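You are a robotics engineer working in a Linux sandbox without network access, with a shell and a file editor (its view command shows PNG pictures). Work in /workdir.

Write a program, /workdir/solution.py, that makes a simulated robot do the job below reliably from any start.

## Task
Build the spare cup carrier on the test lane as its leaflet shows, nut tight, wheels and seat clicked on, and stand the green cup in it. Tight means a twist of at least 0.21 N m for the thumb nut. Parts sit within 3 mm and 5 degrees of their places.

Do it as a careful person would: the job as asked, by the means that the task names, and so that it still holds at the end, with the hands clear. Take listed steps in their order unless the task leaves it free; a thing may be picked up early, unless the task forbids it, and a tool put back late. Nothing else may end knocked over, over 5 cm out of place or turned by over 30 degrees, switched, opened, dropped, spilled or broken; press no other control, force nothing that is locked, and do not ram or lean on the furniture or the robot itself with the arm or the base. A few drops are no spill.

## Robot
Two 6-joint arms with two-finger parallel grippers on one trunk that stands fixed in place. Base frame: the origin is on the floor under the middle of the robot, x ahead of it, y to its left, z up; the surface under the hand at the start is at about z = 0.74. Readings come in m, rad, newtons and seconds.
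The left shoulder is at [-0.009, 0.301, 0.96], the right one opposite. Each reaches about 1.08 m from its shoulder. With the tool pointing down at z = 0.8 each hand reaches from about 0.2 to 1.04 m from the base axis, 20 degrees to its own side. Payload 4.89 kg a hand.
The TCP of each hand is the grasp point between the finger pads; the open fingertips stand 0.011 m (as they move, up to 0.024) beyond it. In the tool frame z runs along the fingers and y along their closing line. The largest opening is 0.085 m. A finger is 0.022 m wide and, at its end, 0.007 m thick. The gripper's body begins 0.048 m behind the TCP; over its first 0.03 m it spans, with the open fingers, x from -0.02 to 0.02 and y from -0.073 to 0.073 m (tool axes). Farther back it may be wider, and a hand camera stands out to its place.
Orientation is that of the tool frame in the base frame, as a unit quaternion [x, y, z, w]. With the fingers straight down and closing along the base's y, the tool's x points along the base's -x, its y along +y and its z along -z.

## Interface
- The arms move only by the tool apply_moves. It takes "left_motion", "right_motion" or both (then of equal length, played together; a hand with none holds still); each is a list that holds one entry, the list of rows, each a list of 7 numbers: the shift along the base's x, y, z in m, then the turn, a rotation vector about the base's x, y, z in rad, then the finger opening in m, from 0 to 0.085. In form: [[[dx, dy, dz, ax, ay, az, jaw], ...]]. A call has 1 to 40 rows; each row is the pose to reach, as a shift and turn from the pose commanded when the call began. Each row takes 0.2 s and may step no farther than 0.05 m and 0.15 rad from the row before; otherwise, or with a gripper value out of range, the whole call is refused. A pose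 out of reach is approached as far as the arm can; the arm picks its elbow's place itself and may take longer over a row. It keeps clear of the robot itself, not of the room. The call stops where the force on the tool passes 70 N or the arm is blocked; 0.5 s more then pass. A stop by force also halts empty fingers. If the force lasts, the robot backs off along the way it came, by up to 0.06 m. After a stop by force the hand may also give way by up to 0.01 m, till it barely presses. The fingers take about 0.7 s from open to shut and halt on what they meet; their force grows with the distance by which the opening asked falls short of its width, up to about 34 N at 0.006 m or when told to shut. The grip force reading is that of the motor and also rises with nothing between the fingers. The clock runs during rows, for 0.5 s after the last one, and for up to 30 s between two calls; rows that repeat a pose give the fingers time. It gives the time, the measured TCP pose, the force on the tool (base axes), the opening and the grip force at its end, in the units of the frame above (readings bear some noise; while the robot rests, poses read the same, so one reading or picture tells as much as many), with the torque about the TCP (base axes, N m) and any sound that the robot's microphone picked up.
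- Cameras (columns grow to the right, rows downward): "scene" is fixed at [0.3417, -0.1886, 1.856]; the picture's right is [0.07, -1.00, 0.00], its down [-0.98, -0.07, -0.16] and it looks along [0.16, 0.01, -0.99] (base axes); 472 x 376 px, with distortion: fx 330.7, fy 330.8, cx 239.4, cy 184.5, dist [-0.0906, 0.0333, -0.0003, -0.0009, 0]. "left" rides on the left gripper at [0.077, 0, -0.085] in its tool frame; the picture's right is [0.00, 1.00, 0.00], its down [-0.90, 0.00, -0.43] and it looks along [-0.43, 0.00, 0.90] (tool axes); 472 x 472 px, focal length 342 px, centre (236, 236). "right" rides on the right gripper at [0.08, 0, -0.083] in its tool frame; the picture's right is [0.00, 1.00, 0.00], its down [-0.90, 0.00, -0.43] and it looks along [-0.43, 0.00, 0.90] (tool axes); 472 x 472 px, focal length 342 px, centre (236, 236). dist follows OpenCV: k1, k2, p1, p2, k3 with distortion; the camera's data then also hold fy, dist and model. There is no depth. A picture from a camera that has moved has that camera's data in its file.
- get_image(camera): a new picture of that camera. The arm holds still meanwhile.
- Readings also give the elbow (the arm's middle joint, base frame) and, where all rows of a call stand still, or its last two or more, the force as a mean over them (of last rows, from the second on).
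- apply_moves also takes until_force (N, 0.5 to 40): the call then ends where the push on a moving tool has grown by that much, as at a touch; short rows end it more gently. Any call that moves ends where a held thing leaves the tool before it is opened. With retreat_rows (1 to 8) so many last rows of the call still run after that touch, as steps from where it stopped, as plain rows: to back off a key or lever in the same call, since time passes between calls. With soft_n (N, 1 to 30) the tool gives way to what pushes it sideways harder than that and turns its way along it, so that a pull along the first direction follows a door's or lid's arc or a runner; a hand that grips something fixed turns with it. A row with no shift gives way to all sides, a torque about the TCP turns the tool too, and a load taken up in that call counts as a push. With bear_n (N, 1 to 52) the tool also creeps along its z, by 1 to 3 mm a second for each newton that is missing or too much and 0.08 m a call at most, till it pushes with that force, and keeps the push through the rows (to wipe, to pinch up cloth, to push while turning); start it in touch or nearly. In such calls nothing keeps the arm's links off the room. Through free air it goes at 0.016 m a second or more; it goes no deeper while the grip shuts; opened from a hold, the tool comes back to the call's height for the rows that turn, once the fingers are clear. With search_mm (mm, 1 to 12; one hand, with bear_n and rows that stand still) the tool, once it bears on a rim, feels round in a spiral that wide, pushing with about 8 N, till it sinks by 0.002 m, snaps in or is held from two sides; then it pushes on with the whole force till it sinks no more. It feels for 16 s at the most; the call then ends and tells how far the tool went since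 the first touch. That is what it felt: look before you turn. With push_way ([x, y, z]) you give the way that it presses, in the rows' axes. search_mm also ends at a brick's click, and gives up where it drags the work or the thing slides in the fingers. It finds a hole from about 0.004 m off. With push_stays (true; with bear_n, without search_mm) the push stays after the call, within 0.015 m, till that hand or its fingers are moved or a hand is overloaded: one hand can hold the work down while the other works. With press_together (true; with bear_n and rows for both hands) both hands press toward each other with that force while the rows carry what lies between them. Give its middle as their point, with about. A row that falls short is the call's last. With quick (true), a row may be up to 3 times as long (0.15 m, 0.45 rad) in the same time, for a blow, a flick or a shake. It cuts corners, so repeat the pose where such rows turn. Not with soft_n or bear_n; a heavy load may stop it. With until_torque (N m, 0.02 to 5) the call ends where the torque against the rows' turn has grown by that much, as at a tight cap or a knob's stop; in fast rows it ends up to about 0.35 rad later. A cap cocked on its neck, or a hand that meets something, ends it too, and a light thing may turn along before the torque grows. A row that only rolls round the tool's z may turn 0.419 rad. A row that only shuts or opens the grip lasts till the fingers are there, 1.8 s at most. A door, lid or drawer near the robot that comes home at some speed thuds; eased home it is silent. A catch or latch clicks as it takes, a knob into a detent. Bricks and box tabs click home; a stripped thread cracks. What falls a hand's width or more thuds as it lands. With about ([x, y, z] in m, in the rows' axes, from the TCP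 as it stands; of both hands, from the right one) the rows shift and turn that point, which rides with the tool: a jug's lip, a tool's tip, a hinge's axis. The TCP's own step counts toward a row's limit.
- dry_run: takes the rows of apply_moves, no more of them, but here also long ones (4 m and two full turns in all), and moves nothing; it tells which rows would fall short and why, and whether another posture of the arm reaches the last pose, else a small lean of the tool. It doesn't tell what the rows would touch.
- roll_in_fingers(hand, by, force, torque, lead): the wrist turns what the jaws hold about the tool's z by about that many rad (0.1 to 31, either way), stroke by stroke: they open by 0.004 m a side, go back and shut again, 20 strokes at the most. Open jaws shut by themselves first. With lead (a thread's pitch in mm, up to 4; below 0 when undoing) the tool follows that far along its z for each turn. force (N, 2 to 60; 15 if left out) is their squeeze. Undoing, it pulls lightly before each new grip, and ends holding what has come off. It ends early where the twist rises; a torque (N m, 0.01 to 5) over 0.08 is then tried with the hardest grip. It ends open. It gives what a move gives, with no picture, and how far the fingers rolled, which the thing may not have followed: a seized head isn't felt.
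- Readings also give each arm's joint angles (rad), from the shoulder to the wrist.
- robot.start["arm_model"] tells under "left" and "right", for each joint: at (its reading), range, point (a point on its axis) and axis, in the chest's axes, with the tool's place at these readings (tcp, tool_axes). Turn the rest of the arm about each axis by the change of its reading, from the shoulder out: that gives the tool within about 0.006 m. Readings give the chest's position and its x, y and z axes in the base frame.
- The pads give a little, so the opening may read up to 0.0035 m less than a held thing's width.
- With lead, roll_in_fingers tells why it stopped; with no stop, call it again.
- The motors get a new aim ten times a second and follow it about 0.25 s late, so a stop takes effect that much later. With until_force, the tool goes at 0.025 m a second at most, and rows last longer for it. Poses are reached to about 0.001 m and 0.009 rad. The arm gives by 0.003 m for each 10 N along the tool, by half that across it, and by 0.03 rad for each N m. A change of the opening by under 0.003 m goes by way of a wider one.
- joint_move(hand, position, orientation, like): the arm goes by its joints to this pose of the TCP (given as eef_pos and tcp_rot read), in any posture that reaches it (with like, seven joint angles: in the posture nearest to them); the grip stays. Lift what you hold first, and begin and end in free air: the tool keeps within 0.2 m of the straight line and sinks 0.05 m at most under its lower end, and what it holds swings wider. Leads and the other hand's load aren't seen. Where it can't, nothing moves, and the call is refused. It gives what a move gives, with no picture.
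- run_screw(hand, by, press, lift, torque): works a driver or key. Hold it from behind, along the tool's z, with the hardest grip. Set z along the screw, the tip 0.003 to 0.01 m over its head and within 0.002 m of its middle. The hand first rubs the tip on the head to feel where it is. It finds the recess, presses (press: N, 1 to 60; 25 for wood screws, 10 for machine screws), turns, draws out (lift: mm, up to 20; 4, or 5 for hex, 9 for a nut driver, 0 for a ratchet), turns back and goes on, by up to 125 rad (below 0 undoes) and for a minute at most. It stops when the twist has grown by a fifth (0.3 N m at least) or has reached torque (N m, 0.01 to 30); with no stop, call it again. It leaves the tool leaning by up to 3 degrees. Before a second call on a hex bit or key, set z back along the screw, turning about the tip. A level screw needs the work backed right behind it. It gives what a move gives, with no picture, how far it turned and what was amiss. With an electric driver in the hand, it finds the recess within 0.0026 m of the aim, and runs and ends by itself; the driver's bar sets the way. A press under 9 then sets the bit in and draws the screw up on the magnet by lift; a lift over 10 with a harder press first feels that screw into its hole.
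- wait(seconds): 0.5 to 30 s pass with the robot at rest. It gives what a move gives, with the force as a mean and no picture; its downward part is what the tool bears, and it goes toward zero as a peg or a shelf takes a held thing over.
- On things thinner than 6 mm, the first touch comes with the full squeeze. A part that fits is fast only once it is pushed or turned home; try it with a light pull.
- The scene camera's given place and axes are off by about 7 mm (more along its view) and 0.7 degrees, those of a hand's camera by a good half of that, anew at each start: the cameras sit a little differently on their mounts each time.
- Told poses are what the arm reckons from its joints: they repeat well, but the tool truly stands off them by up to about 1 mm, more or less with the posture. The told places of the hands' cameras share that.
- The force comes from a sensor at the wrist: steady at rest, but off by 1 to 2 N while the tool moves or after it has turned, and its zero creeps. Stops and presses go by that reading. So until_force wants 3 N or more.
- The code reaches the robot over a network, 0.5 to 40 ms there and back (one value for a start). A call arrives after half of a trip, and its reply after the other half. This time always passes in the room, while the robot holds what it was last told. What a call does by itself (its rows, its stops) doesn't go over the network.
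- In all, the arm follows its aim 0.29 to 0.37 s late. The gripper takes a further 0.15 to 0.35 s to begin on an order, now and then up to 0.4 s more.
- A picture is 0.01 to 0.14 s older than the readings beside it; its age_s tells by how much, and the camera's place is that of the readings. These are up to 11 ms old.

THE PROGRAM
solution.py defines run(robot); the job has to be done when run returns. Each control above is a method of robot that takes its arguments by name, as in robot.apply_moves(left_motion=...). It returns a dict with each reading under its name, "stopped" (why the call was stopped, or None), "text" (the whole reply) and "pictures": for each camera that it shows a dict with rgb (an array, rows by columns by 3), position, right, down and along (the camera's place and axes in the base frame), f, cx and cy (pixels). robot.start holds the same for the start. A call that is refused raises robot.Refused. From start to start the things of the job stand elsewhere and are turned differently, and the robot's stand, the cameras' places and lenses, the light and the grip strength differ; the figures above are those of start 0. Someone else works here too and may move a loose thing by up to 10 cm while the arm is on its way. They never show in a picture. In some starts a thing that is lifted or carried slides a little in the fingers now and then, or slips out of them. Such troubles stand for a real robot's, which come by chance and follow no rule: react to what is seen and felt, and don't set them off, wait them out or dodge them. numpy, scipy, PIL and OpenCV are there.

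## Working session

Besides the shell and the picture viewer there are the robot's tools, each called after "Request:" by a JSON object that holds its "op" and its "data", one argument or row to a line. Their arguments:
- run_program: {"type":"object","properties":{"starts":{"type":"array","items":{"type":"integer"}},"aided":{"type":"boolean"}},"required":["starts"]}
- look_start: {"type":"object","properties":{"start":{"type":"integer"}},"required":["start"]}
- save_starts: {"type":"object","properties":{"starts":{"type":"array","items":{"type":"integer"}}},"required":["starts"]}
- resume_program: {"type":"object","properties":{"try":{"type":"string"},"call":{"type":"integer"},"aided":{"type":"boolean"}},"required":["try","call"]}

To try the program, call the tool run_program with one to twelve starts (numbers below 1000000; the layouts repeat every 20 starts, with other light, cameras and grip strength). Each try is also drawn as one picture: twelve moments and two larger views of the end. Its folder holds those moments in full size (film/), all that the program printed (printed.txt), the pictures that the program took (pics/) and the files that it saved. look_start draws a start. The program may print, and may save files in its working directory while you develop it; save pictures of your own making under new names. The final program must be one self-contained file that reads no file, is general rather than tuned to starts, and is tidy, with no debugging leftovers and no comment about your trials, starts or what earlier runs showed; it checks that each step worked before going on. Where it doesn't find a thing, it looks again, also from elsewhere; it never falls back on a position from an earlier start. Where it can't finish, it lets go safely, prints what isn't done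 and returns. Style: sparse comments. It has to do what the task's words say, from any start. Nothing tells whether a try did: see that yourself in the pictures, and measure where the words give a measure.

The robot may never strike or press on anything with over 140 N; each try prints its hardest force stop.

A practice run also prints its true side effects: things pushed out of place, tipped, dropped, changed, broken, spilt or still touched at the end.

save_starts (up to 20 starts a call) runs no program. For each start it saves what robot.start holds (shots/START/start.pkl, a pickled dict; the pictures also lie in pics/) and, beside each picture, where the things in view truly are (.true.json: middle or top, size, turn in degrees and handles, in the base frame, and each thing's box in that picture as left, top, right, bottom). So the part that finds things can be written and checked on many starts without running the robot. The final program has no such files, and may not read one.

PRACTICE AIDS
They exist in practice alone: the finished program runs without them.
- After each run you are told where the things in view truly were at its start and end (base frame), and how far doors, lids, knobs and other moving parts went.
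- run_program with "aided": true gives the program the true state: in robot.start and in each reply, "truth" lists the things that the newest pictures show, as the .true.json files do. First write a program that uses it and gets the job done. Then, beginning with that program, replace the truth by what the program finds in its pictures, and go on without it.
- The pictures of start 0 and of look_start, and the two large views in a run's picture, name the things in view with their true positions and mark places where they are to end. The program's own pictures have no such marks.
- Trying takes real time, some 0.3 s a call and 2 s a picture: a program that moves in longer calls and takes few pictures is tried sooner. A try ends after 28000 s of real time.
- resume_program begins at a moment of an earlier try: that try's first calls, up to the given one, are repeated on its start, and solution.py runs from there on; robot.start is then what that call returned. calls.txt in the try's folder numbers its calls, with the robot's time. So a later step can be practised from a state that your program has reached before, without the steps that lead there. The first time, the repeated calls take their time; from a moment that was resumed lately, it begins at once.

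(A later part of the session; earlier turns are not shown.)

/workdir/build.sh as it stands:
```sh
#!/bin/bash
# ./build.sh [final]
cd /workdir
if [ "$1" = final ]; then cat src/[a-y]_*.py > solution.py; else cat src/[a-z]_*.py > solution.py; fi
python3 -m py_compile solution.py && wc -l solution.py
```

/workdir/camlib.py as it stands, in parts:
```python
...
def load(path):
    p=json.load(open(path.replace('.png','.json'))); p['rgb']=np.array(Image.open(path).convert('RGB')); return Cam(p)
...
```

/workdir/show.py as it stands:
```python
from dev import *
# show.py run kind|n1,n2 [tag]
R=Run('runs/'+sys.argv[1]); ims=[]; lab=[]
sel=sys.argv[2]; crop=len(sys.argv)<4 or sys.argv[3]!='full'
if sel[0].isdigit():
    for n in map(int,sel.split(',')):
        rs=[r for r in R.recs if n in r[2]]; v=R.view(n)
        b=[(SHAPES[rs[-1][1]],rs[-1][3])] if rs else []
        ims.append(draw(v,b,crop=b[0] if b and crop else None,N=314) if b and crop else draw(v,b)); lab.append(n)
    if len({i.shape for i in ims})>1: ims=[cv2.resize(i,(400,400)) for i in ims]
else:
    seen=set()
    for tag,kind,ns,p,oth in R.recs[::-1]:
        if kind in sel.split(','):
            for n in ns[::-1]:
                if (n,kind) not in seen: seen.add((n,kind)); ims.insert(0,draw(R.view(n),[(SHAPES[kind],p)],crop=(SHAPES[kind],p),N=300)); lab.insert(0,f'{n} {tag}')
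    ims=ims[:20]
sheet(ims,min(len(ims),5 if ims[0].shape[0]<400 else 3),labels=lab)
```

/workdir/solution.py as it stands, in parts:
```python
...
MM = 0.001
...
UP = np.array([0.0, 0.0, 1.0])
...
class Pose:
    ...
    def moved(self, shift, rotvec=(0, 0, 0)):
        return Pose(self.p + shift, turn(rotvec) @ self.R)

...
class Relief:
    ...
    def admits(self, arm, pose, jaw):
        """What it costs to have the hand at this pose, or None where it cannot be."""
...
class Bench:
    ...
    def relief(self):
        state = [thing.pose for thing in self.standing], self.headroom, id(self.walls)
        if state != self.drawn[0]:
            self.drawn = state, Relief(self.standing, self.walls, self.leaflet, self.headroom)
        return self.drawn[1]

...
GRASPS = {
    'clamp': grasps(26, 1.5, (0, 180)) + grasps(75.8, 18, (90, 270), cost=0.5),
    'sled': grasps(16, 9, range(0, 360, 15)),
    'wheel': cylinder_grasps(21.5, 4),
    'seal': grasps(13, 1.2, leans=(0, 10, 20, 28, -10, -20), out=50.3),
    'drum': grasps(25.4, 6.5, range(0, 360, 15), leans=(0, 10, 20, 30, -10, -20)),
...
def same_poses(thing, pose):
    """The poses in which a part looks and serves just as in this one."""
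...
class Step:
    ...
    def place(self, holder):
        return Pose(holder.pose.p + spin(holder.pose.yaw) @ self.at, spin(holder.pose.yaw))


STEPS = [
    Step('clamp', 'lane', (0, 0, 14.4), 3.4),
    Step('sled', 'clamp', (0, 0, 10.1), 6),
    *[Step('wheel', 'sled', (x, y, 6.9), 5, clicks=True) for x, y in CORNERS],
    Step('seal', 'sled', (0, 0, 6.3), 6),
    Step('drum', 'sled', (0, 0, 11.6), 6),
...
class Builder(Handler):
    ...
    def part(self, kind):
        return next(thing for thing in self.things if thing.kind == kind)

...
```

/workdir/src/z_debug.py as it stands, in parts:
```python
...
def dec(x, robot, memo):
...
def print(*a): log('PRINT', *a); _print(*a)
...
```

View /workdir/runs/018_start22/film.png

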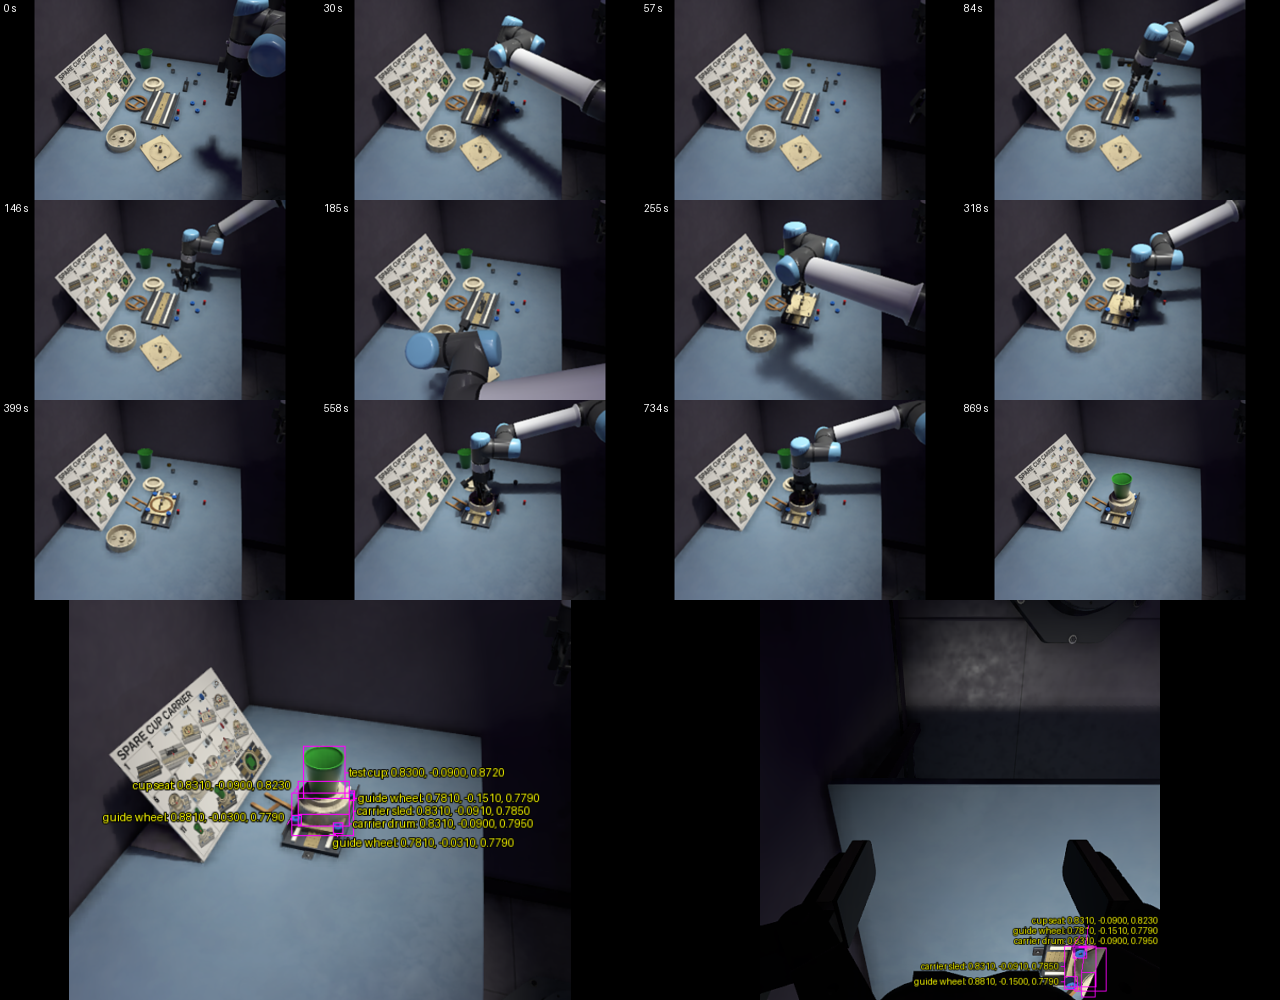

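Request:
{"op": "run_program", "data": {
  "starts": [20,21,23,24,25,26,27,28,29],
  "aided": true
}}

```text
start 20: the program ran to its end; ended at 877 s after 395 calls; force stops 0; side effects: none; picture: runs/019_start20/film.png
truly, at the start (base frame, m): belt clamp middle [0.518, -0.436, 0.761], turned 54.0 degrees; carrier sled middle [0.383, 0.128, 0.761], turned -124.0 degrees; drum seal middle [0.723, -0.013, 0.752], turned -83.0 degrees; carrier drum middle [0.74, 0.245, 0.759], turned -139.0 degrees; ballast weight middle [0.496, -0.137, 0.751], turned -125.0 degrees; sensor slug middle [0.595, -0.409, 0.753], turned 137.0 degrees; ballast weight middle [0.43, -0.435, 0.751], turned 8.0 degrees; sensor slug middle [0.359, -0.475, 0.753], turned 48.0 degrees; test cup middle [0.704, -0.361, 0.793], turned 147.0 degrees; guide wheel middle [0.866, -0.394, 0.747], turned -52.0 degrees; guide wheel middle [0.392, -0.042, 0.747], turned 163.0 degrees; guide wheel middle [0.713, -0.475, 0.747], turned 23.0 degrees; guide wheel middle [0.819, -0.353, 0.747], turned -7.0 degrees; thumb nut middle [0.445, -0.27, 0.747], turned 50.0 degrees; cup seat middle [0.712, -0.187, 0.754], turned 93.0 degrees; seal rest middle [0.723, -0.013, 0.745], turned -83.0 degrees
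truly, at the end (base frame, m): belt clamp middle [0.582, -0.09, 0.775], turned 90.0 degrees; carrier sled middle [0.581, -0.089, 0.785], turned -90.0 degrees; carrier drum middle [0.581, -0.09, 0.795], turned -90.0 degrees; ballast weight middle [0.581, -0.057, 0.791], turned -35.0 degrees; test cup middle [0.582, -0.091, 0.872], turned 169.0 degrees; guide wheel middle [0.631, -0.03, 0.779], turned -22.0 degrees; guide wheel middle [0.532, -0.029, 0.779], turned 156.0 degrees; guide wheel middle [0.531, -0.149, 0.779], turned 7.0 degrees; thumb nut middle [0.581, -0.089, 0.801], turned 45.0 degrees; cup seat middle [0.581, -0.09, 0.823], turned 109.0 degrees; orange valve cap middle [0.512, 0.42, 0.756], turned 90.0 degrees; pilot lens middle [0.607, 0.42, 0.751], turned 90.0 degrees
the carrier is built and the cup stands in it
calls 395 sim 877 cpu 147

start 21: the program ran to its end; ended at 346 s after 192 calls; force stops 0; side effects: none; picture: runs/019_start21/film.png
truly, at the start (base frame, m): belt clamp middle [0.422, -0.422, 0.761], turned -164.0 degrees; carrier sled middle [0.63, 0.077, 0.761], turned 51.0 degrees; drum seal middle [0.808, -0.09, 0.752], turned -88.0 degrees; carrier drum middle [0.868, 0.167, 0.759], turned 1.0 degrees; ballast weight middle [0.583, -0.361, 0.751], turned -28.0 degrees; sensor slug middle [0.588, -0.538, 0.753], turned -20.0 degrees; ballast weight middle [0.981, -0.436, 0.751], turned 115.0 degrees; sensor slug middle [0.52, -0.337, 0.753], turned -76.0 degrees; test cup middle [0.885, -0.435, 0.793], turned -99.0 degrees; guide wheel middle [0.525, -0.148, 0.747], turned -72.0 degrees; guide wheel middle [0.765, -0.406, 0.747], turned -107.0 degrees; guide wheel middle [0.606, -0.295, 0.747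], turned -139.0 degrees; guide wheel middle [0.836, -0.541, 0.747], turned -165.0 degrees; thumb nut middle [0.663, -0.499, 0.747], turned -59.0 degrees; cup seat middle [0.822, -0.245, 0.754], turned 90.0 degrees
truly, at the end (base frame, m): belt clamp middle [0.682, -0.14, 0.775], turned -88.0 degrees; carrier sled middle [0.682, -0.139, 0.785], turned 92.0 degrees; drum seal middle [0.807, -0.074, 0.752], turned -77.0 degrees; carrier drum middle [0.868, 0.167, 0.759], turned 1.0 degrees; sensor slug middle [0.588, -0.538, 0.753], turned -20.0 degrees; ballast weight middle [0.981, -0.436, 0.751], turned 115.0 degrees; test cup middle [0.885, -0.435, 0.793], turned -99.0 degrees; guide wheel middle [0.731, -0.078, 0.779], turned -70.0 degrees; guide wheel middle [0.631, -0.081, 0.779], turned -77.0 degrees; guide wheel middle [0.634, -0.201, 0.779], turned -130.0 degrees; guide wheel middle [0.734, -0.198, 0.779], turned -165.0 degrees; thumb nut middle [0.663, -0.499, 0.747], turned -59.0 degrees; cup seat middle [0.822, -0.245, 0.754], turned 90.0 degrees; seal rest middle [0.805, -0.08, 0.745], turned -83.0 degrees; carrier leaflet middle [0.994, -0.14, 0.873], turned -90.0 degrees; orange valve cap middle [0.612, 0.37, 0.756], turned 90.0 degrees
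the fingers closed to 0 mm on the seal
TypeError: can't multiply sequence by non-int of type 'numpy.bool'
calls 192 sim 346 cpu 124

start 23: the program ran to its end; ended at 369 s after 191 calls; force stops 0; side effects: none; picture: runs/019_start23/film.png
truly, at the start (base frame, m): belt clamp middle [0.478, -0.467, 0.761], turned -6.0 degrees; carrier sled middle [0.566, 0.181, 0.761], turned -172.0 degrees; drum seal middle [0.809, 0.033, 0.752], turned -120.0 degrees; carrier drum middle [0.767, 0.203, 0.759], turned -176.0 degrees; ballast weight middle [0.571, 0.025, 0.751], turned -25.0 degrees; sensor slug middle [0.91, -0.436, 0.753], turned -151.0 degrees; ballast weight middle [0.618, -0.426, 0.751], turned -49.0 degrees; sensor slug middle [0.573, -0.584, 0.753], turned 37.0 degrees; test cup middle [0.565, -0.276, 0.793], turned 53.0 degrees; guide wheel middle [0.82, -0.558, 0.747], turned -132.0 degrees; guide wheel middle [0.693, -0.407, 0.747], turned -83.0 degrees; guide wheel middle [0.669, -0.363, 0.747], turned 171.0 degrees; guide wheel middle [0.713, -0.548, 0.747], turned 84.0 degrees; thumb nut middle [0.555, -0.157, 0.747], turned 179.0 degrees; cup seat middle [0.8, -0.29, 0.754], turned 102.0 degrees; seal rest middle [0.809, 0.033, 0.745], turned -120.0 degrees
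truly, at the end (base frame, m): belt clamp middle [0.682, -0.14, 0.775], turned 90.0 degrees; carrier sled middle [0.681, -0.141, 0.785], turned 90.0 degrees; drum seal middle [0.808, 0.03, 0.752], turned -117.0 degrees; carrier drum middle [0.767, 0.203, 0.759], turned -176.0 degrees; ballast weight middle [0.571, 0.025, 0.751], turned -25.0 degrees; sensor slug middle [0.91, -0.436, 0.753], turned -151.0 degrees; ballast weight middle [0.618, -0.426, 0.751], turned -49.0 degrees; sensor slug middle [0.573, -0.584, 0.753], turned 37.0 degrees; test cup middle [0.565, -0.276, 0.793], turned 53.0 degrees; guide wheel middle [0.731, -0.201, 0.779], turned -110.0 degrees; guide wheel middle [0.732, -0.081, 0.779], turned -167.0 degrees; guide wheel middle [0.631, -0.201, 0.779], turned 113.0 degrees; thumb nut middle [0.555, -0.157, 0.747], turned 179.0 degrees; cup seat middle [0.8, -0.29, 0.754], turned 102.0 degrees; seal rest middle [0.808, 0.03, 0.745], turned -117.0 degrees; carrier leaflet middle [0.994, -0.14, 0.873], turned -90.0 degrees
the right arm did not get through (stopped in row 2 (right hand): the held thing left the tool; the commanded pose is now the measured one)
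TypeError: can't multiply sequence by non-int of type 'numpy.bool'
calls 191 sim 369 cpu 122

start 24: the simulator could not run this start; take another

start 25: the program ran to its end; ended at 344 s after 194 calls; force stops 0; side effects: none; picture: runs/019_start25/film.png
truly, at the start (base frame, m): belt clamp middle [0.465, -0.449, 0.761], turned 118.0 degrees; carrier sled middle [0.55, 0.199, 0.761], turned -16.0 degrees; drum seal middle [0.771, 0.034, 0.752], turned -79.0 degrees; carrier drum middle [0.763, 0.298, 0.759], turned -77.0 degrees; ballast weight middle [0.733, -0.115, 0.751], turned 78.0 degrees; sensor slug middle [0.554, -0.526, 0.753], turned 118.0 degrees; ballast weight middle [0.49, -0.054, 0.751], turned -72.0 degrees; sensor slug middle [0.842, -0.343, 0.753], turned 18.0 degrees; test cup middle [0.745, -0.473, 0.793], turned -64.0 degrees; guide wheel middle [0.457, -0.138, 0.747], turned -85.0 degrees; guide wheel middle [0.574, -0.452, 0.747], turned -3.0 degrees; guide wheel middle [0.513, -0.223, 0.747], turned 6.0 degrees; guide wheel middle [0.719, -0.183, 0.747], turned -122.0 degrees; thumb nut middle [0.57, -0.332, 0.747], turned -177.0 degrees; cup seat middle [0.707, -0.298, 0.754], turned 90.0 degrees; seal rest middle [0.771, 0.034, 0.745], turned -79.0 degrees
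truly, at the end (base frame, m): belt clamp middle [0.632, -0.09, 0.775], turned 89.0 degrees; carrier sled middle [0.632, -0.09, 0.785], turned -91.0 degrees; drum seal middle [0.632, -0.09, 0.774], turned -82.0 degrees; carrier drum middle [0.763, 0.298, 0.759], turned -77.0 degrees; ballast weight middle [0.733, -0.115, 0.751], turned 78.0 degrees; ballast weight middle [0.49, -0.054, 0.751], turned -72.0 degrees; sensor slug middle [0.842, -0.343, 0.753], turned 18.0 degrees; test cup middle [0.745, -0.473, 0.793], turned -64.0 degrees; guide wheel middle [0.581, -0.149, 0.779], turned -93.0 degrees; guide wheel middle [0.681, -0.151, 0.779], turned 27.0 degrees; guide wheel middle [0.683, -0.031, 0.779], turned 20.0 degrees; guide wheel middle [0.583, -0.029, 0.779], turned -108.0 degrees; thumb nut middle [0.57, -0.332, 0.747], turned -177.0 degrees; cup seat middle [0.707, -0.298, 0.754], turned 90.0 degrees; seal rest middle [0.772, 0.034, 0.745], turned -79.0 degrees; carrier leaflet middle [0.947, -0.074, 0.873], turned -90.0 degrees
the seal has slipped out of the fingers
TypeError: can't multiply sequence by non-int of type 'numpy.bool'
calls 194 sim 344 cpu 127

start 26: the program ran to its end; ended at 348 s after 186 calls; force stops 0; side effects: none; picture: runs/019_start26/film.png
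truly, at the start (base frame, m): belt clamp middle [0.613, -0.416, 0.761], turned -167.0 degrees; carrier sled middle [0.416, 0.166, 0.761], turned 168.0 degrees; drum seal middle [0.712, 0.009, 0.752], turned -82.0 degrees; carrier drum middle [0.726, 0.214, 0.759], turned -173.0 degrees; ballast weight middle [0.753, -0.315, 0.751], turned -70.0 degrees; sensor slug middle [0.646, -0.501, 0.753], turned 158.0 degrees; ballast weight middle [0.337, -0.364, 0.751], turned -73.0 degrees; sensor slug middle [0.458, -0.188, 0.753], turned 140.0 degrees; test cup middle [0.551, -0.51, 0.793], turned 15.0 degrees; guide wheel middle [0.611, -0.325, 0.747], turned -100.0 degrees; guide wheel middle [0.44, -0.324, 0.747], turned -18.0 degrees; guide wheel middle [0.726, -0.452, 0.747], turned 102.0 degrees; guide wheel middle [0.51, -0.323, 0.747], turned -102.0 degrees; thumb nut middle [0.553, -0.269, 0.747], turned -71.0 degrees; cup seat middle [0.712, -0.185, 0.754], turned 85.0 degrees; seal rest middle [0.712, 0.009, 0.745], turned -82.0 degrees
truly, at the end (base frame, m): belt clamp middle [0.582, -0.09, 0.775], turned -90.0 degrees; carrier sled middle [0.581, -0.091, 0.785], turned 90.0 degrees; drum seal middle [0.721, 0.022, 0.752], turned -89.0 degrees; carrier drum middle [0.726, 0.214, 0.759], turned -173.0 degrees; ballast weight middle [0.753, -0.315, 0.751], turned -70.0 degrees; sensor slug middle [0.646, -0.501, 0.753], turned 158.0 degrees; sensor slug middle [0.458, -0.188, 0.753], turned 140.0 degrees; test cup middle [0.551, -0.51, 0.793], turned 15.0 degrees; guide wheel middle [0.531, -0.031, 0.779], turned -71.0 degrees; guide wheel middle [0.631, -0.03, 0.779], turned 11.0 degrees; guide wheel middle [0.531, -0.151, 0.779], turned -79.0 degrees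; thumb nut middle [0.553, -0.269, 0.747], turned -71.0 degrees; cup seat middle [0.712, -0.185, 0.754], turned 85.0 degrees; seal rest middle [0.724, 0.018, 0.745], turned -85.0 degrees; carrier leaflet middle [0.894, -0.09, 0.873], turned -90.0 degrees; orange valve cap middle [0.512, 0.42, 0.756], turned 90.0 degrees
the fingers closed to 0 mm on the seal
TypeError: can't multiply sequence by non-int of type 'numpy.bool'
calls 186 sim 348 cpu 121

start 27: the program did not end by itself; ended at 83 s after 42 calls; force stops 0; side effects: none; picture: runs/019_start27/film.png
truly, at the start (base frame, m): belt clamp middle [0.944, -0.385, 0.761], turned -170.0 degrees; carrier sled middle [0.705, 0.18, 0.761], turned -144.0 degrees; drum seal middle [0.874, -0.002, 0.752], turned -90.0 degrees; carrier drum middle [0.943, 0.259, 0.759], turned 177.0 degrees; ballast weight middle [0.842, -0.276, 0.751], turned -138.0 degrees; sensor slug middle [0.592, -0.131, 0.753], turned -22.0 degrees; ballast weight middle [0.666, -0.225, 0.751], turned 126.0 degrees; sensor slug middle [0.925, -0.325, 0.753], turned 73.0 degrees; test cup middle [0.889, -0.47, 0.793], turned -84.0 degrees; guide wheel middle [0.535, -0.13, 0.747], turned -123.0 degrees; guide wheel middle [0.51, -0.251, 0.747], turned 38.0 degrees; guide wheel middle [0.619, -0.317, 0.747], turned -70.0 degrees; guide wheel middle [0.666, -0.3, 0.747], turned -85.0 degrees; thumb nut middle [0.674, -0.515, 0.747], turned 76.0 degrees; cup seat middle [0.867, -0.175, 0.754], turned 86.0 degrees; orange valve cap middle [0.662, 0.42, 0.756], turned 90.0 degrees
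truly, at the end (base frame, m): carrier sled middle [0.705, 0.18, 0.761], turned -144.0 degrees; drum seal middle [0.874, -0.002, 0.752], turned -90.0 degrees; carrier drum middle [0.943, 0.259, 0.759], turned 177.0 degrees; ballast weight middle [0.842, -0.276, 0.751], turned -138.0 degrees; sensor slug middle [0.592, -0.131, 0.753], turned -22.0 degrees; ballast weight middle [0.666, -0.225, 0.751], turned 126.0 degrees; test cup middle [0.889, -0.47, 0.793], turned -84.0 degrees; guide wheel middle [0.535, -0.13, 0.747], turned -123.0 degrees; guide wheel middle [0.51, -0.251, 0.747], turned 38.0 degrees; guide wheel middle [0.619, -0.317, 0.747], turned -70.0 degrees; guide wheel middle [0.666, -0.3, 0.747], turned -85.0 degrees; cup seat middle [0.867, -0.175, 0.754], turned 86.0 degrees; seal rest middle [0.874, -0.002, 0.745], turned -90.0 degrees; carrier leaflet middle [1.044, -0.09, 0.873], turned -90.0 degrees; orange valve cap middle [0.662, 0.42, 0.756], turned 90.0 degrees; pilot lens middle [0.757, 0.42, 0.751], turned 90.0 degrees

start 28: the simulator could not run this start; take another

start 29: the program ran to its end; ended at 350 s after 187 calls; force stops 0; side effects: none; picture: runs/019_start29/film.png
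truly, at the start (base frame, m): belt clamp middle [0.643, -0.592, 0.761], turned 163.0 degrees; carrier sled middle [0.575, 0.012, 0.761], turned -76.0 degrees; drum seal middle [0.815, -0.085, 0.752], turned -71.0 degrees; carrier drum middle [0.754, 0.129, 0.759], turned 58.0 degrees; ballast weight middle [0.517, -0.277, 0.751], turned -68.0 degrees; sensor slug middle [0.479, -0.327, 0.753], turned 114.0 degrees; ballast weight middle [0.584, -0.482, 0.751], turned 151.0 degrees; sensor slug middle [0.694, -0.378, 0.753], turned -64.0 degrees; test cup middle [0.87, -0.564, 0.793], turned 4.0 degrees; guide wheel middle [0.555, -0.115, 0.747], turned -142.0 degrees; guide wheel middle [0.468, -0.232, 0.747], turned 131.0 degrees; guide wheel middle [0.775, -0.525, 0.747], turned 171.0 degrees; guide wheel middle [0.716, -0.529, 0.747], turned -1.0 degrees; thumb nut middle [0.599, -0.211, 0.747], turned 20.0 degrees; cup seat middle [0.813, -0.283, 0.754], turned 89.0 degrees; seal rest middle [0.815, -0.085, 0.745], turned -71.0 degrees
truly, at the end (base frame, m): belt clamp middle [0.683, -0.19, 0.775], turned 91.0 degrees; carrier sled middle [0.683, -0.191, 0.785], turned -89.0 degrees; drum seal middle [0.811, -0.078, 0.752], turned -64.0 degrees; carrier drum middle [0.754, 0.129, 0.759], turned 58.0 degrees; ballast weight middle [0.517, -0.277, 0.751], turned -68.0 degrees; sensor slug middle [0.479, -0.327, 0.753], turned 114.0 degrees; ballast weight middle [0.584, -0.482, 0.751], turned 151.0 degrees; sensor slug middle [0.694, -0.378, 0.753], turned -64.0 degrees; test cup middle [0.87, -0.564, 0.793], turned 4.0 degrees; guide wheel middle [0.734, -0.25, 0.779], turned -157.0 degrees; guide wheel middle [0.732, -0.13, 0.779], turned 139.0 degrees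; thumb nut middle [0.599, -0.211, 0.747], turned 20.0 degrees; cup seat middle [0.813, -0.283, 0.754], turned 89.0 degrees; seal rest middle [0.811, -0.083, 0.745], turned -69.0 degrees; carrier leaflet middle [0.994, -0.19, 0.873], turned -90.0 degrees; orange valve cap middle [0.612, 0.32, 0.756], turned 90.0 degrees
the right arm did not get through (stopped in row 3 (right hand): the held thing left the tool; the commanded pose is now the measured one)
TypeError: can't multiply sequence by non-int of type 'numpy.bool'
calls 187 sim 349 cpu 146
```

```bash
cd /workdir; for s in 20 21 23 25 26 29; do echo == $s; grep -A14 "STEP seal" runs/019_start$s/log.txt | cut -c1-190 | grep -v "^ *File\|^    "; done; tail -12 runs/019_start21/log.txt; cat runs/019_start27/printed.txt; grep -n "seal" src_016/h_grasps.py
```

```text
== 20
[184 p63 350s] STEP seal
[188 p65 357s]   measure sled [0.62 0.54] rise -0.9 d [ 0.28 -0.18  0.  ] rot [-0.01 -0.05 -0.12] lane [-0.8   1.11 24.5 ] -0.1
[188 p65 357s] pick seal right lean 10 cost 0.35 [723. -12. 750.]
[190 p66 361s]   measure seal [0.72] rise -0.6 d [ 0.39 -0.9   0.  ] rot [ 0. -0. -0.] lane [  76.45 -142.06    9.94] 
[192 p67 363s]   measure seal [0.72 0.74] rise -0.6 d [-0.12  0.16  0.  ] rot [-0.01  0.   -0.  ] lane [  76.62 -141.93    9.94] 
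[198 p68 373s]   hold seal 0.60 d [-1.44  0.07 -0.26] rot [-1.06 -0.31 -0.19] w 10.8/11.2 true [1.9 1.  0.3] tilt 0
[200 p68 380s]   lower gap 0.7 touch true [ 0.8  1.5 -0.9] tilt 1
[206 p70 388s]   measure seal [0.81 0.74] rise -0.7 d [-0.05 -0.78  0.  ] rot [ 0.02 -0.03 -0.  ] lane [-1.58  1.17 30.8 ] 
[206 p70 388s] STEP drum
[212 p72 401s]   measure sled [0.59 0.57] rise 0.3 d [0.5  0.55 0.  ] rot [-0.03 -0.01 -0.29] lane [-0.26  0.61 24.5 ] -0.4
[212 p72 401s] pick drum left lean 0 cost 0.08 [740. 246. 740.]
[214 p73 404s]   measure drum [0.63] rise -0.8 d [ 0.02 -0.35  0.  ] rot [0.02 0.   0.1 ] lane [ 334.34 -159.86    0.6 ] -49.6
[216 p74 406s]   measure drum [0.63 0.57] rise -0.8 d [-0.09  0.1   0.  ] rot [ 0.01 -0.   -0.02] lane [ 334.43 -159.78    0.6 ] -49.6
[222 p75 418s]   hold drum 0.54 d [-0.13  0.58 -0.  ] rot [ 0.02 -0.03 -0.01] w 24.8/24.8 true [-0.2 -0.8  0. ] tilt 0
[224 p75 426s]   lower gap 0.2 touch true [ 0.1 -0.5 -0.7] tilt 0
== 21
[175 p60 313s] STEP seal
[179 p62 322s]   measure sled [0.48 0.5 ] rise 0.1 d [-1.26  0.68  0.  ] rot [-0.09 -0.02  1.3 ] lane [ 0.89 -0.03 24.5 ] 1.2
[179 p62 322s] pick seal right lean 10 cost 0.33 [806. -91. 750.]
[181 p63 326s]   measure seal [0.56] rise -0.1 d [0.01 0.02 0.  ] rot [ 0.   -0.01  0.  ] lane [  50.11 -125.53    9.63] 
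[183 p64 328s]   measure seal [0.56 0.67] rise -1.0 d [ 0.29 -0.17  0.  ] rot [ 0.01  0.01 -0.  ] lane [  49.93 -125.82    9.63] 
[187 p64 336s] PRINT the fingers closed to 0 mm on the seal
[188 p64 337s] FIND seal
[190 p65 341s]    TRUTH seal unknown [807. -74. 752.] tilt 0 off  in tool [798. -46. 931.]
[192 p66 346s]     candidate seal 0.45 [807. -76. 743.] tilt 0  room
[192 p66 346s]     candidate seal 0.65 [805. -75. 752.] tilt 0  room
[192 p66 346s]     candidate seal 0.65 [806. -75. 752.] tilt 1 askew room
[192 p66 346s]     candidate seal 0.66 [806. -75. 753.] tilt 1 askew room
[192 p66 346s] Traceback (most recent call last):
== 23
[170 p60 323s] STEP seal
[175 p62 340s]   measure sled [0.62 0.59] rise -0.2 d [-0.26  0.07  0.  ] rot [-0.03  0.1  -0.23] lane [-1.   0.8 24.5] -0.4
[175 p62 340s] pick seal right lean 10 cost 0.37 [809.  33. 750.]
[177 p63 343s]   measure seal [0.81] rise -1.0 d [0.08 0.43 0.  ] rot [-0.01 -0.01  0.  ] lane [ 172.48 -127.06    9.51] 
[179 p64 345s]   measure seal [0.8  0.71] rise -1.2 d [ 0.08 -0.01  0.  ] rot [ 0.02 -0.04  0.  ] lane [ 172.47 -127.14    9.51] 
[183 p64 352s]    !! apply_moves stopped in row 2 (right hand): the held thing left the tool; the commanded pose is now the measured one
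[183 p64 352s] PRINT the right arm did not get through (stopped in row 2 (right hand): the held thing left the tool; the commanded pose is now the measured one)
[185 p64 355s] FIND seal
[187 p65 357s]    TRUTH seal unknown [808.  30. 752.] tilt 0 off  in tool [799. -14. 936.]
[191 p66 369s]     candidate seal 0.58 [809.  31. 743.] tilt 0  room
[191 p66 369s]     candidate seal 0.74 [809.  31. 752.] tilt 0  room
[191 p66 369s]     candidate seal 0.28 [813.  44. 752.] tilt 0  room
[191 p66 369s]     candidate seal 0.73 [809.  31. 751.] tilt 1 askew room
[191 p66 369s]     candidate seal 0.29 [813.  45. 746.] tilt 2 askew room
[191 p66 369s]     candidate seal 0.74 [809.  31. 751.] tilt 0 askew room
== 25
[171 p60 303s] STEP seal
[175 p62 311s]   measure sled [0.53 0.49] rise -0.0 d [-0.19 -1.31  0.  ] rot [-0.   -0.   -0.79] lane [-0.7  -0.62 24.5 ] -0.6
[175 p62 311s] pick seal right lean 10 cost 0.30 [771.  34. 750.]
[177 p63 314s]   measure seal [0.67] rise -0.6 d [-0.01  0.27  0.  ] rot [0.01 0.   0.  ] lane [ 124.02 -139.22    9.49] 
[179 p64 316s]   measure seal [0.66 0.7 ] rise -1.2 d [ 0.13 -0.36  0.  ] rot [-0.    0.01  0.  ] lane [ 123.66 -139.35    9.49] 
[185 p65 326s]   hold seal 0.51 d [-1.6  -1.51  0.68] rot [ 0.75 -0.48  0.14] w 11.6/11.6 true [ 1.   0.4 -0.9] tilt 0
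[187 p65 333s]   lower gap 1.4 touch true [0.3 0.6 0.8] tilt 0
[187 p65 333s] PRINT the seal has slipped out of the fingers
[188 p65 334s]    short 3 d [ 0.6   0.   -2.18] rot [ 0.   -0.01 -0.06] [589. -63. 830.]
[190 p65 337s] FIND seal
[192 p66 339s]    TRUTH seal unknown [632. -90. 774.] tilt 0 off  in tool [656. -51. 934.]
[194 p67 344s] Traceback (most recent call last):
== 26
[169 p60 318s] STEP seal
[173 p62 326s]   measure sled [0.55 0.54] rise -0.6 d [-0.43  0.26  0.  ] rot [-0.04 -0.09  0.03] lane [-0.56  1.59 24.5 ] 0.6
[173 p62 326s] pick seal right lean 10 cost 0.35 [712.   8. 750.]
[175 p63 330s]   measure seal [0.7] rise -0.5 d [0.38 0.4  0.  ] rot [ 0.01  0.01 -0.01] lane [  98.9  -129.97    9.65] 
[177 p64 332s]   measure seal [0.69 0.69] rise -0.8 d [-0.06  0.05  0.  ] rot [-0.    0.02 -0.01] lane [  98.95 -129.91    9.65] 
[181 p64 340s] PRINT the fingers closed to 0 mm on the seal
[182 p64 342s] FIND seal
[184 p65 344s]    TRUTH seal unknown [721.  22. 752.] tilt 0 off  in tool [693.  43. 936.]
[186 p66 348s]     candidate seal 0.41 [723.  23. 743.] tilt 0  room
[186 p66 348s]     candidate seal 0.63 [722.  21. 752.] tilt 0  room
[186 p66 348s]     candidate seal 0.62 [722.  21. 752.] tilt 1 askew room
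[186 p66 348s]     candidate seal 0.63 [722.  21. 752.] tilt 1 askew room
[186 p66 348s] Traceback (most recent call last):
== 29
[170 p60 320s] STEP seal
[174 p62 328s]   measure sled [0.54 0.49] rise 0.1 d [-0.71 -0.07  0.  ] rot [-0.05 -0.04  0.31] lane [-0.91 -0.18 24.5 ] 0.9
[174 p62 328s] pick seal right lean 10 cost 0.31 [815. -85. 750.]
[176 p63 331s]   measure seal [0.71] rise 0.1 d [ 0.23 -0.14  0.  ] rot [-0.  0.  0.] lane [ 104.57 -132.92    9.73] 
[178 p64 334s]   measure seal [0.71 0.67] rise -0.7 d [ 0.08 -0.01  0.  ] rot [-0.02  0.02 -0.01] lane [ 104.57 -133.      9.73] 
[182 p64 340s]    !! apply_moves stopped in row 3 (right hand): the held thing left the tool; the commanded pose is now the measured one
[182 p64 340s] PRINT the right arm did not get through (stopped in row 3 (right hand): the held thing left the tool; the commanded pose is now the measured one)
[183 p64 342s] FIND seal
[185 p65 345s]    TRUTH seal unknown [811. -78. 752.] tilt 0 off  in tool [804. -44. 932.]
[187 p66 349s]     candidate seal 0.47 [813. -77. 743.] tilt 0  room
[187 p66 349s]     candidate seal 0.67 [811. -78. 752.] tilt 0  room
[187 p66 349s]     candidate seal 0.68 [812. -78. 752.] tilt 1 askew room
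[187 p66 349s]     candidate seal 0.68 [812. -78. 752.] tilt 1 askew room
[187 p66 349s] Traceback (most recent call last):
    ~~~~~~~~~~~~^^^^^^^^^^^^^^^^^^^^^^^^^^^^^^^^^^^^^^^^^^^^^^^^^^^^^^^^^^^^^^^^
  File "solution.py", line 1072, in collect
    found += [(self.confirm(thing, views) - 0.04 * thing.askew, thing)
               ~~~~~~~~~~~~^^^^^^^^^^^^^^
  File "solution.py", line 1661, in <lambda>
    setattr(cls, name, lambda *a, **k: f(orig, *a, **k))
                                       ~^^^^^^^^^^^^^^^
  File "solution.py", line 1673, in _
    if not B.views and r > 0.28: log('    candidate', thing.kind, f'{r:.2f}', (thing.points.mean(axis=0) * 1000).round(), f'tilt {np.degrees(thing.pose.tilt):.0f}', 'askew' * thing.askew, 'room' * B.has_room(thing))
                                                                                                                                                                                            ~~~~~~~^~~~~~~~~~~~~~~~~~~
TypeError: can't multiply sequence by non-int of type 'numpy.bool'

31:    'seal': grasps(13, 1.2, leans=(0, 10, 20, 28, -10, -20), out=50.3),
45:    yaws = np.radians(np.arange(0, 360, 2 if thing.kind == 'seal' else 7.5))
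```

```bash
cd /workdir; ls runs | tail -22 | tr '\n' ' '; for d in runs/01[3-6]_*; do grep -A7 "pick seal" $d/log.txt 2>/dev/null | grep "pick seal\|measure seal\|hold seal\|grip" | head -4| cut -c1-170; done; sed -n 1,22p src_016/h_grasps.py; grep -n "def take_hold" -A32 src_016/i_job.py
```

```text
016_start7 016_start8 017_start20 017_start21 017_start22 017_start23 017_start24 017_start25 017_start26 017_start27 017_start28 017_start29 018_start22 019_start20 019_start21 019_start23 019_start24 019_start25 019_start26 019_start27 019_start28 019_start29 [249 p94 390s] pick seal right lean 20 cost 0.58 [723. -12. 749.]
[251 p95 392s]   measure seal 1 0.74 d [ 0.14 -0.16 -0.13] rot [ 0.    0.01 -0.  ] lane [  76.96 -141.48    9.03] 
[253 p96 394s]   measure seal 2 0.71 d [ 0.1   0.12 -0.16] rot [-0.    0.03 -0.  ] lane [  77.08 -141.58    8.87] 
[259 p97 401s]   hold seal 0.71 d [-0.24 -0.76 -0.08] rot [-0.02  0.4  -0.01] w 11.6/11.6
[193 p70 324s] pick seal right lean 10 cost 0.33 [809. -90. 749.]
[195 p71 327s]   measure seal 1 0.56 d [-0.42  0.08  0.11] rot [-0.   -0.01  0.  ] lane [  50.55 -125.52    9.02] 
[197 p72 328s]   measure seal 2 0.69 d [ 0.04 -0.05 -0.08] rot [-0. -0. -0.] lane [  50.5  -125.56    8.94] 
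[203 p73 337s]   hold seal 0.50 d [-0.07 -0.77  0.18] rot [-1.12  1.08 -0.21] w 11.8/11.8
[193 p70 316s] pick seal right lean 20 cost 1.47 [964. -92. 748.]
[195 p71 319s]   measure seal 1 0.70 d [0.45 1.16 0.14] rot [-0. -0. -0.] lane [   0.04 -133.6     7.39] 
[197 p72 320s]   measure seal 2 0.68 d [-0.19 -0.1   0.34] rot [ 0.01 -0.01  0.01] lane [  -0.07 -133.41    7.73] 
[203 p73 329s]   hold seal 0.63 d [-0.13  0.93 -0.08] rot [-0.24 -0.46  0.09] w 12.0/12.0
[209 p77 350s] pick seal right lean 10 cost 0.31 [809.  32. 749.]
[211 p78 353s]   measure seal 1 0.59 d [-0.17 -0.09  0.33] rot [-0.  0. -0.] lane [ 172.19 -126.17    8.51] 
[213 p79 355s]   measure seal 2 0.64 d [ 0.01  0.33 -0.37] rot [ 0.    0.01 -0.  ] lane [ 172.51 -126.18    8.14] 
[219 p80 363s]   hold seal 0.25 d [-1.3  -0.32 -0.16] rot [-0.2  -0.14 -0.04] w 12.2/12.2
[188 p70 315s] pick seal right lean 20 cost 0.58 [771.  33. 749.]
[190 p71 317s]   measure seal 1 0.65 d [-0.19  0.62 -0.41] rot [ 0. -0.  0.] lane [ 123.95 -139.21    8.34] 
[192 p72 319s]   measure seal 2 0.75 d [-0.08 -0.26  0.1 ] rot [-0.01 -0.02  0.  ] lane [ 123.69 -139.13    8.44] 
[198 p73 327s]   hold seal 0.71 d [-0.54 -0.02 -0.11] rot [ 1.28 -0.48  0.47] w 11.6/11.6
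[201 p76 348s] pick seal right lean 20 cost 0.62 [711.   9. 749.]
[203 p77 350s]   measure seal 1 0.71 d [1.03 0.46 0.27] rot [ 0.  0. -0.] lane [  99.19 -130.43    9.27] 
[205 p78 352s]   measure seal 2 0.69 d [-0.19 -0.15  0.29] rot [-0.01  0.    0.01] lane [  99.04 -130.25    9.57] 
[211 p79 361s]   hold seal 0.74 d [ 0.75 -0.25 -0.16] rot [-1.07 -0.31 -0.4 ] w 11.9/11.9


class Grasp:
    """The tool's pose in the frame of the part that it holds."""

    def __init__(self, width, tip, yaw, lean, out=0, aside=0, roll=0, cost=0):
        self.width, self.axial = width * MM, lean == out == aside == 0
        self.cost = cost + 1.6 * abs(lean) + 0.25 * (lean < 0)
        R = attitude(yaw, lean, -np.sign(out) * np.radians(roll))
        low_corner = -np.sign(lean) * R[:, 0]
        shift = min(11 * abs(np.sin(lean)), 8)
        touch = spin(yaw) @ [aside, out, tip + (11 - shift) * abs(np.sin(lean))]
        self.pose = Pose((touch - shift * low_corner) * MM - fingertip(self.width) * R[:, 2], R)
        self.wide, self.ajar = min(self.width + 11 * MM, OPEN), min(self.width + (4 if out else 6) * MM, OPEN)


def grasps(width, tip, yaws=(0,), leans=(0, 10, 20, 30, 40, 50, -10, -20, -30), out=0, **options):
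    return [Grasp(width, tip, np.radians(yaw), np.radians(lean), side, **options)
            for yaw in yaws for lean in leans for side in {out, -out}]


def cylinder_grasps(width, tip):
```

```bash
cd /workdir; ls runs/019_start21 runs/019_start21/film; sed -n 180,190p runs/019_start21/calls.txt | cut -c1-330; python3 show.py 019_start21 63,64,65 full
```

```text
runs/019_start21:
calls.txt
film
film.png
log.txt
meta.pkl
pics
printed.txt
solution.py
state0.pkl
state1.pkl
state2.pkl
state3.pkl
state4.pkl
state5.pkl
state6.pkl

runs/019_start21/film:
00_0s.png
01_21s.png
02_46s.png
03_75s.png
04_103s.png
05_123s.png
06_151s.png
07_179s.png
08_209s.png
09_261s.png
10_312s.png
11_346s.png
180 325.6 s apply_moves
181 325.9 s get_image
182 328.3 s apply_moves
183 328.6 s get_image
184 330.1 s apply_moves
185 332.6 s apply_moves
186 334.0 s apply_moves
187 335.7 s apply_moves
188 337.4 s apply_moves
189 340.8 s apply_moves
190 341.1 s get_image
```

View /workdir/m1.png

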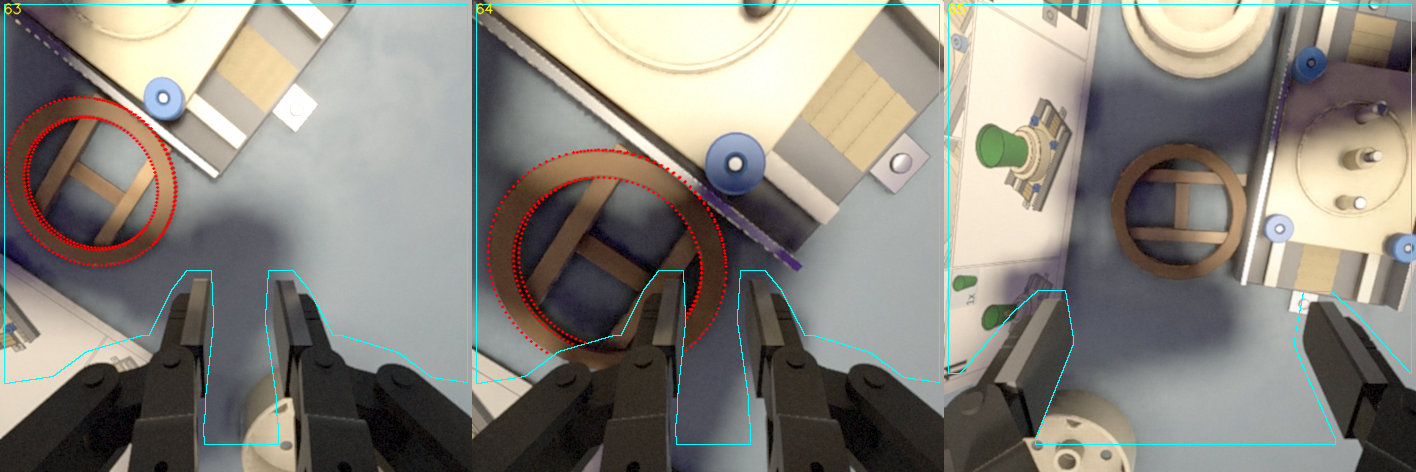

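```bash
cd /workdir; grep -n "def pick\|def take_hold\|def grip" -A30 src_016/*.py | grep -v "^--" | sed -n 1,70p | cut -d- -f3- ; python3 - <<'E'
import json,glob
f=sorted(glob.glob('/workdir/shots/0/pics/*scene*.true.json'))[0]
for t in json.load(open(f)) if isinstance(json.load(open(f)),list) else json.load(open(f)).get('things'):
    if 'seal' in t['name']: print(t)
E
```

```text
src_016/d_arm.py:132:    def grip(self, jaw):
        self.jaw = jaw
        self.play([self.aim])

    def joints(self, pose):
        """The elbow and wrist points and the last joint's angle for a tool pose, or None out of reach."""
        third = pose.p - 0.242 * pose.R[:, 2]
        x, y = (third - self.base)[:2]
        if np.hypot(x, y) < 0.25:
            return None
        heading = np.arctan2(y, x) - self.inward * np.arcsin(0.134 / np.hypot(x, y))
        ahead, across = spin(heading).T[:2]
        axis = np.cross(pose.R[:, 2], across)
        if norm(axis) < 0.35:
            return None
        axis /= norm(axis)
        second = third - 0.1 * axis
        first = second - self.inward * 0.127 * across
        out, up = (first - self.base) @ ahead, first[2] - self.base[2]
        stretch = np.hypot(out, up)
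        twist = np.arctan2(np.cross(axis, pose.R[:, 0]) @ pose.R[:, 2], -axis @ pose.R[:, 0])
        if not 0.18 < stretch < 0.811 or abs(twist) > 2.98:
            return None
        rise = np.arctan2(up, out) + np.arccos((0.425 ** 2 + stretch ** 2 - 0.392 ** 2) / (0.85 * stretch))
        elbow = self.base + 0.425 * (np.cos(rise) * ahead + np.sin(rise) * UP)
        spine = [elbow + k * (first - elbow) for k in np.linspace(0, 1, 7)]
        spine += [(first + second) / 2, second, second - 0.015 * axis, third, third - 0.015 * pose.R[:, 2],
                  third + 0.06 * pose.R[:, 2]]
        if (norm(self.keep_off[:, None] - [*spine, pose([0, 0, -0.06]), pose(self.mount.p)]) < 0.14).any():
            return None
        return np.array(spine), twist, stretch
src_016/i_job.py:95:    def pick(self, thing, way):
        arm, grasp = way.arm, way.grasp
        self.engage(arm)
        thing.pose, arm.jaw = way.start, grasp.wide
        views = []
        for stage in ('aside', 'above'):
            hover = self.hover(thing.pose * grasp.pose, grasp.width)
            views.append(self.look_from(arm, self.aside(arm, hover, thing) if stage == 'aside' else hover))
            if self.measure(thing, views, ON_TABLE) < 0.28:
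                raise Misplaced(f'the {thing.kind} is not where it was seen')
        tool = thing.pose * grasp.pose
        hover = Pose([*tool.p[:2], arm.aim.p[2]], tool.R)
        arm.move(straight(arm.aim, hover))
        if arm.feel(tool, 5, step=4 * MM) and arm.pose.p[2] > tool.p[2] + 1.5 * MM:
            arm.withdraw(hover)
            raise Misplaced(f'the fingers met something on their way down to the {thing.kind}')
        arm.grip(0)
        if abs(arm.width - grasp.width) > 3.5 * MM:
            width = arm.width
            arm.grip(grasp.wide)
            arm.withdraw(hover)
            raise Misplaced(f'the fingers closed to {width / MM:.0f} mm on the {thing.kind}')
        held = arm.pose.inv() * thing.pose
        thing.in_hand = held.moved([0, grasp.pose.inv().p[1] - held.p[1], 0])
        thing.held_width, arm.load = arm.width, thing
        arm.move(straight(arm.aim, arm.aim.moved((hover.p[2] - tool.p[2]) * UP), 0.012))

    def check_hold(self, arm):
        """Looks how the part lies in the fingers."""
        thing, view = arm.load, arm.look()
        if arm.width < thing.held_width - 3 * MM:
{'name': 'drum seal', 'centre': [0.723, -0.013, 0.752], 'size': [0.114, 0.114, 0.005], 'yaw': -83.0, 'tilt': 0, 'foot_top_z': [0.75, 0.755], 'box': [186, 110, 215, 141]}
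{'name': 'seal rest', 'centre': [0.723, -0.013, 0.745], 'size': [0.06, 0.105, 0.01], 'yaw': -83.0, 'tilt': 0, 'foot_top_z': [0.74, 0.75], 'box': [190, 111, 208, 136]}
```

```bash
cd /workdir; sed -i "s/'askew' \* thing.askew, 'room' \* B.has_room(thing))/'askew' * bool(thing.askew), 'room' * bool(B.has_room(thing)))/" src/z_debug.py; ./build.sh; cat > st.py <<'E'
import pickle, numpy as np
from solution import *
import solution as S
def load(run,k):
    k,n,state=pickle.load(open(f'/workdir/runs/{run}/state{k}.pkl','rb')); memo={}
    B=object.__new__(Builder); B.robot=None; B.drawn=(None,None); B.views=[]
    vars(B).update({a:dec(v,None,memo) for a,v in state.items()}); return B,n
E
cat > t22.py <<'E'
from st import *
for run in ('019_start20','019_start21','019_start25','019_start26'):
    B,n=load(run,6); th=B.part('seal'); goal=STEPS[6].place(B.part('sled')); print(run,n)
    for g in GRASPS['seal']:
        for arm in B.arms:
            out=[]
            for pose,jaw in ((th.pose,g.wide),(goal.moved(MM*UP),g.ajar)):
                c=[B.relief.admits(arm,s*g.pose,jaw) for s in same_poses(th,pose)]
                c=[x for x in c if x is not None]
                out.append((len(c),round(min(c),2) if c else None))
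            if abs(g.cost)<0.3: print('  ',round(g.cost,2),arm.side,out)
E
python3 t22.py
```

```text
1762 solution.pyTraceback (most recent call last):
  File "/workdir/t22.py", line 3, in <module>
    B,n=load(run,6); th=B.part('seal'); goal=STEPS[6].place(B.part('sled')); print(run,n)
                                                                             ~~~~~^^^^^^^
  File "/workdir/solution.py", line 1738, in print
    def print(*a): log('PRINT', *a); _print(*a)
                   ~~~^^^^^^^^^^^^^
  File "/workdir/solution.py", line 1622, in log
    P = STATE.get('P'); LOG.append(f"[{P.n} p{len(VIEWS) - 1} {P.t:.0f}s] " + ' '.join(str(x) for x in a))
                                       ^^^
AttributeError: 'NoneType' object has no attribute 'n'
```

```bash
cd /workdir; echo "from builtins import print" >> st.py; python3 t22.py
```

```text
019_start20 184
   0.0 left [(147, np.float64(0.0)), (4, np.float64(0.6))]
   0.0 right [(148, np.float64(0.0)), (4, np.float64(0.6))]
   0.0 left [(148, np.float64(0.0)), (4, np.float64(0.6))]
   0.0 right [(147, np.float64(0.0)), (4, np.float64(0.6))]
   0.28 left [(150, np.float64(0.0)), (14, np.float64(0.0))]
   0.28 right [(149, np.float64(0.0)), (14, np.float64(0.0))]
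   0.28 left [(148, np.float64(0.0)), (14, np.float64(0.06))]
   0.28 right [(148, np.float64(0.0)), (14, np.float64(0.0))]
019_start21 175
   0.0 left [(46, np.float64(0.0)), (2, np.float64(0.6))]
   0.0 right [(121, np.float64(0.0)), (2, np.float64(0.6))]
   0.0 left [(47, np.float64(0.0)), (2, np.float64(0.6))]
   0.0 right [(122, np.float64(0.0)), (2, np.float64(0.6))]
   0.28 left [(41, np.float64(0.0)), (13, np.float64(0.0))]
   0.28 right [(122, np.float64(0.0)), (13, np.float64(0.0))]
   0.28 left [(54, np.float64(0.0)), (13, np.float64(0.0))]
   0.28 right [(121, np.float64(0.0)), (13, np.float64(0.0))]
019_start25 171
   0.0 left [(156, np.float64(0.0)), (2, np.float64(0.6))]
   0.0 right [(156, np.float64(0.0)), (2, np.float64(0.6))]
   0.0 left [(156, np.float64(0.0)), (2, np.float64(0.6))]
   0.0 right [(155, np.float64(0.0)), (2, np.float64(0.6))]
   0.28 left [(155, np.float64(0.0)), (12, np.float64(0.0))]
   0.28 right [(155, np.float64(0.0)), (12, np.float64(0.0))]
   0.28 left [(156, np.float64(0.0)), (12, np.float64(0.0))]
   0.28 right [(156, np.float64(0.0)), (12, np.float64(0.0))]
019_start26 169
   0.0 left [(138, np.float64(0.0)), (3, np.float64(0.6))]
   0.0 right [(138, np.float64(0.0)), (3, np.float64(0.6))]
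   0.0 left [(138, np.float64(0.0)), (3, np.float64(0.6))]
   0.0 right [(137, np.float64(0.0)), (3, np.float64(0.6))]
   0.28 left [(136, np.float64(0.0)), (15, np.float64(0.0))]
   0.28 right [(136, np.float64(0.0)), (15, np.float64(0.0))]
   0.28 left [(137, np.float64(0.0)), (14, np.float64(0.1))]
   0.28 right [(137, np.float64(0.0)), (14, np.float64(0.0))]
```

```bash
cd /workdir; free -m; cat /sys/fs/cgroup/memory.max /sys/fs/cgroup/memory.peak /sys/fs/cgroup/memory.events 2>/dev/null; ls runs/019_start27 runs/019_start24; tail -3 runs/019_start27/calls.txt; cat runs/019_start24/printed.txt; df -h /workdir | tail -1; du -sh runs
```

```text
               total        used        free      shared  buff/cache   available
Mem:            3984         319        3530          13         357        3665
Swap:              0           0           0
runs/019_start24:
pics
printed.txt
solution.py

runs/019_start27:
calls.txt
film
film.png
pics
printed.txt
solution.py
40 78.7 s get_image
41 82.6 s apply_moves
42 82.6 s get_image
/dev/vda        252G  2.3G   79G   3% /
850M	runs
```

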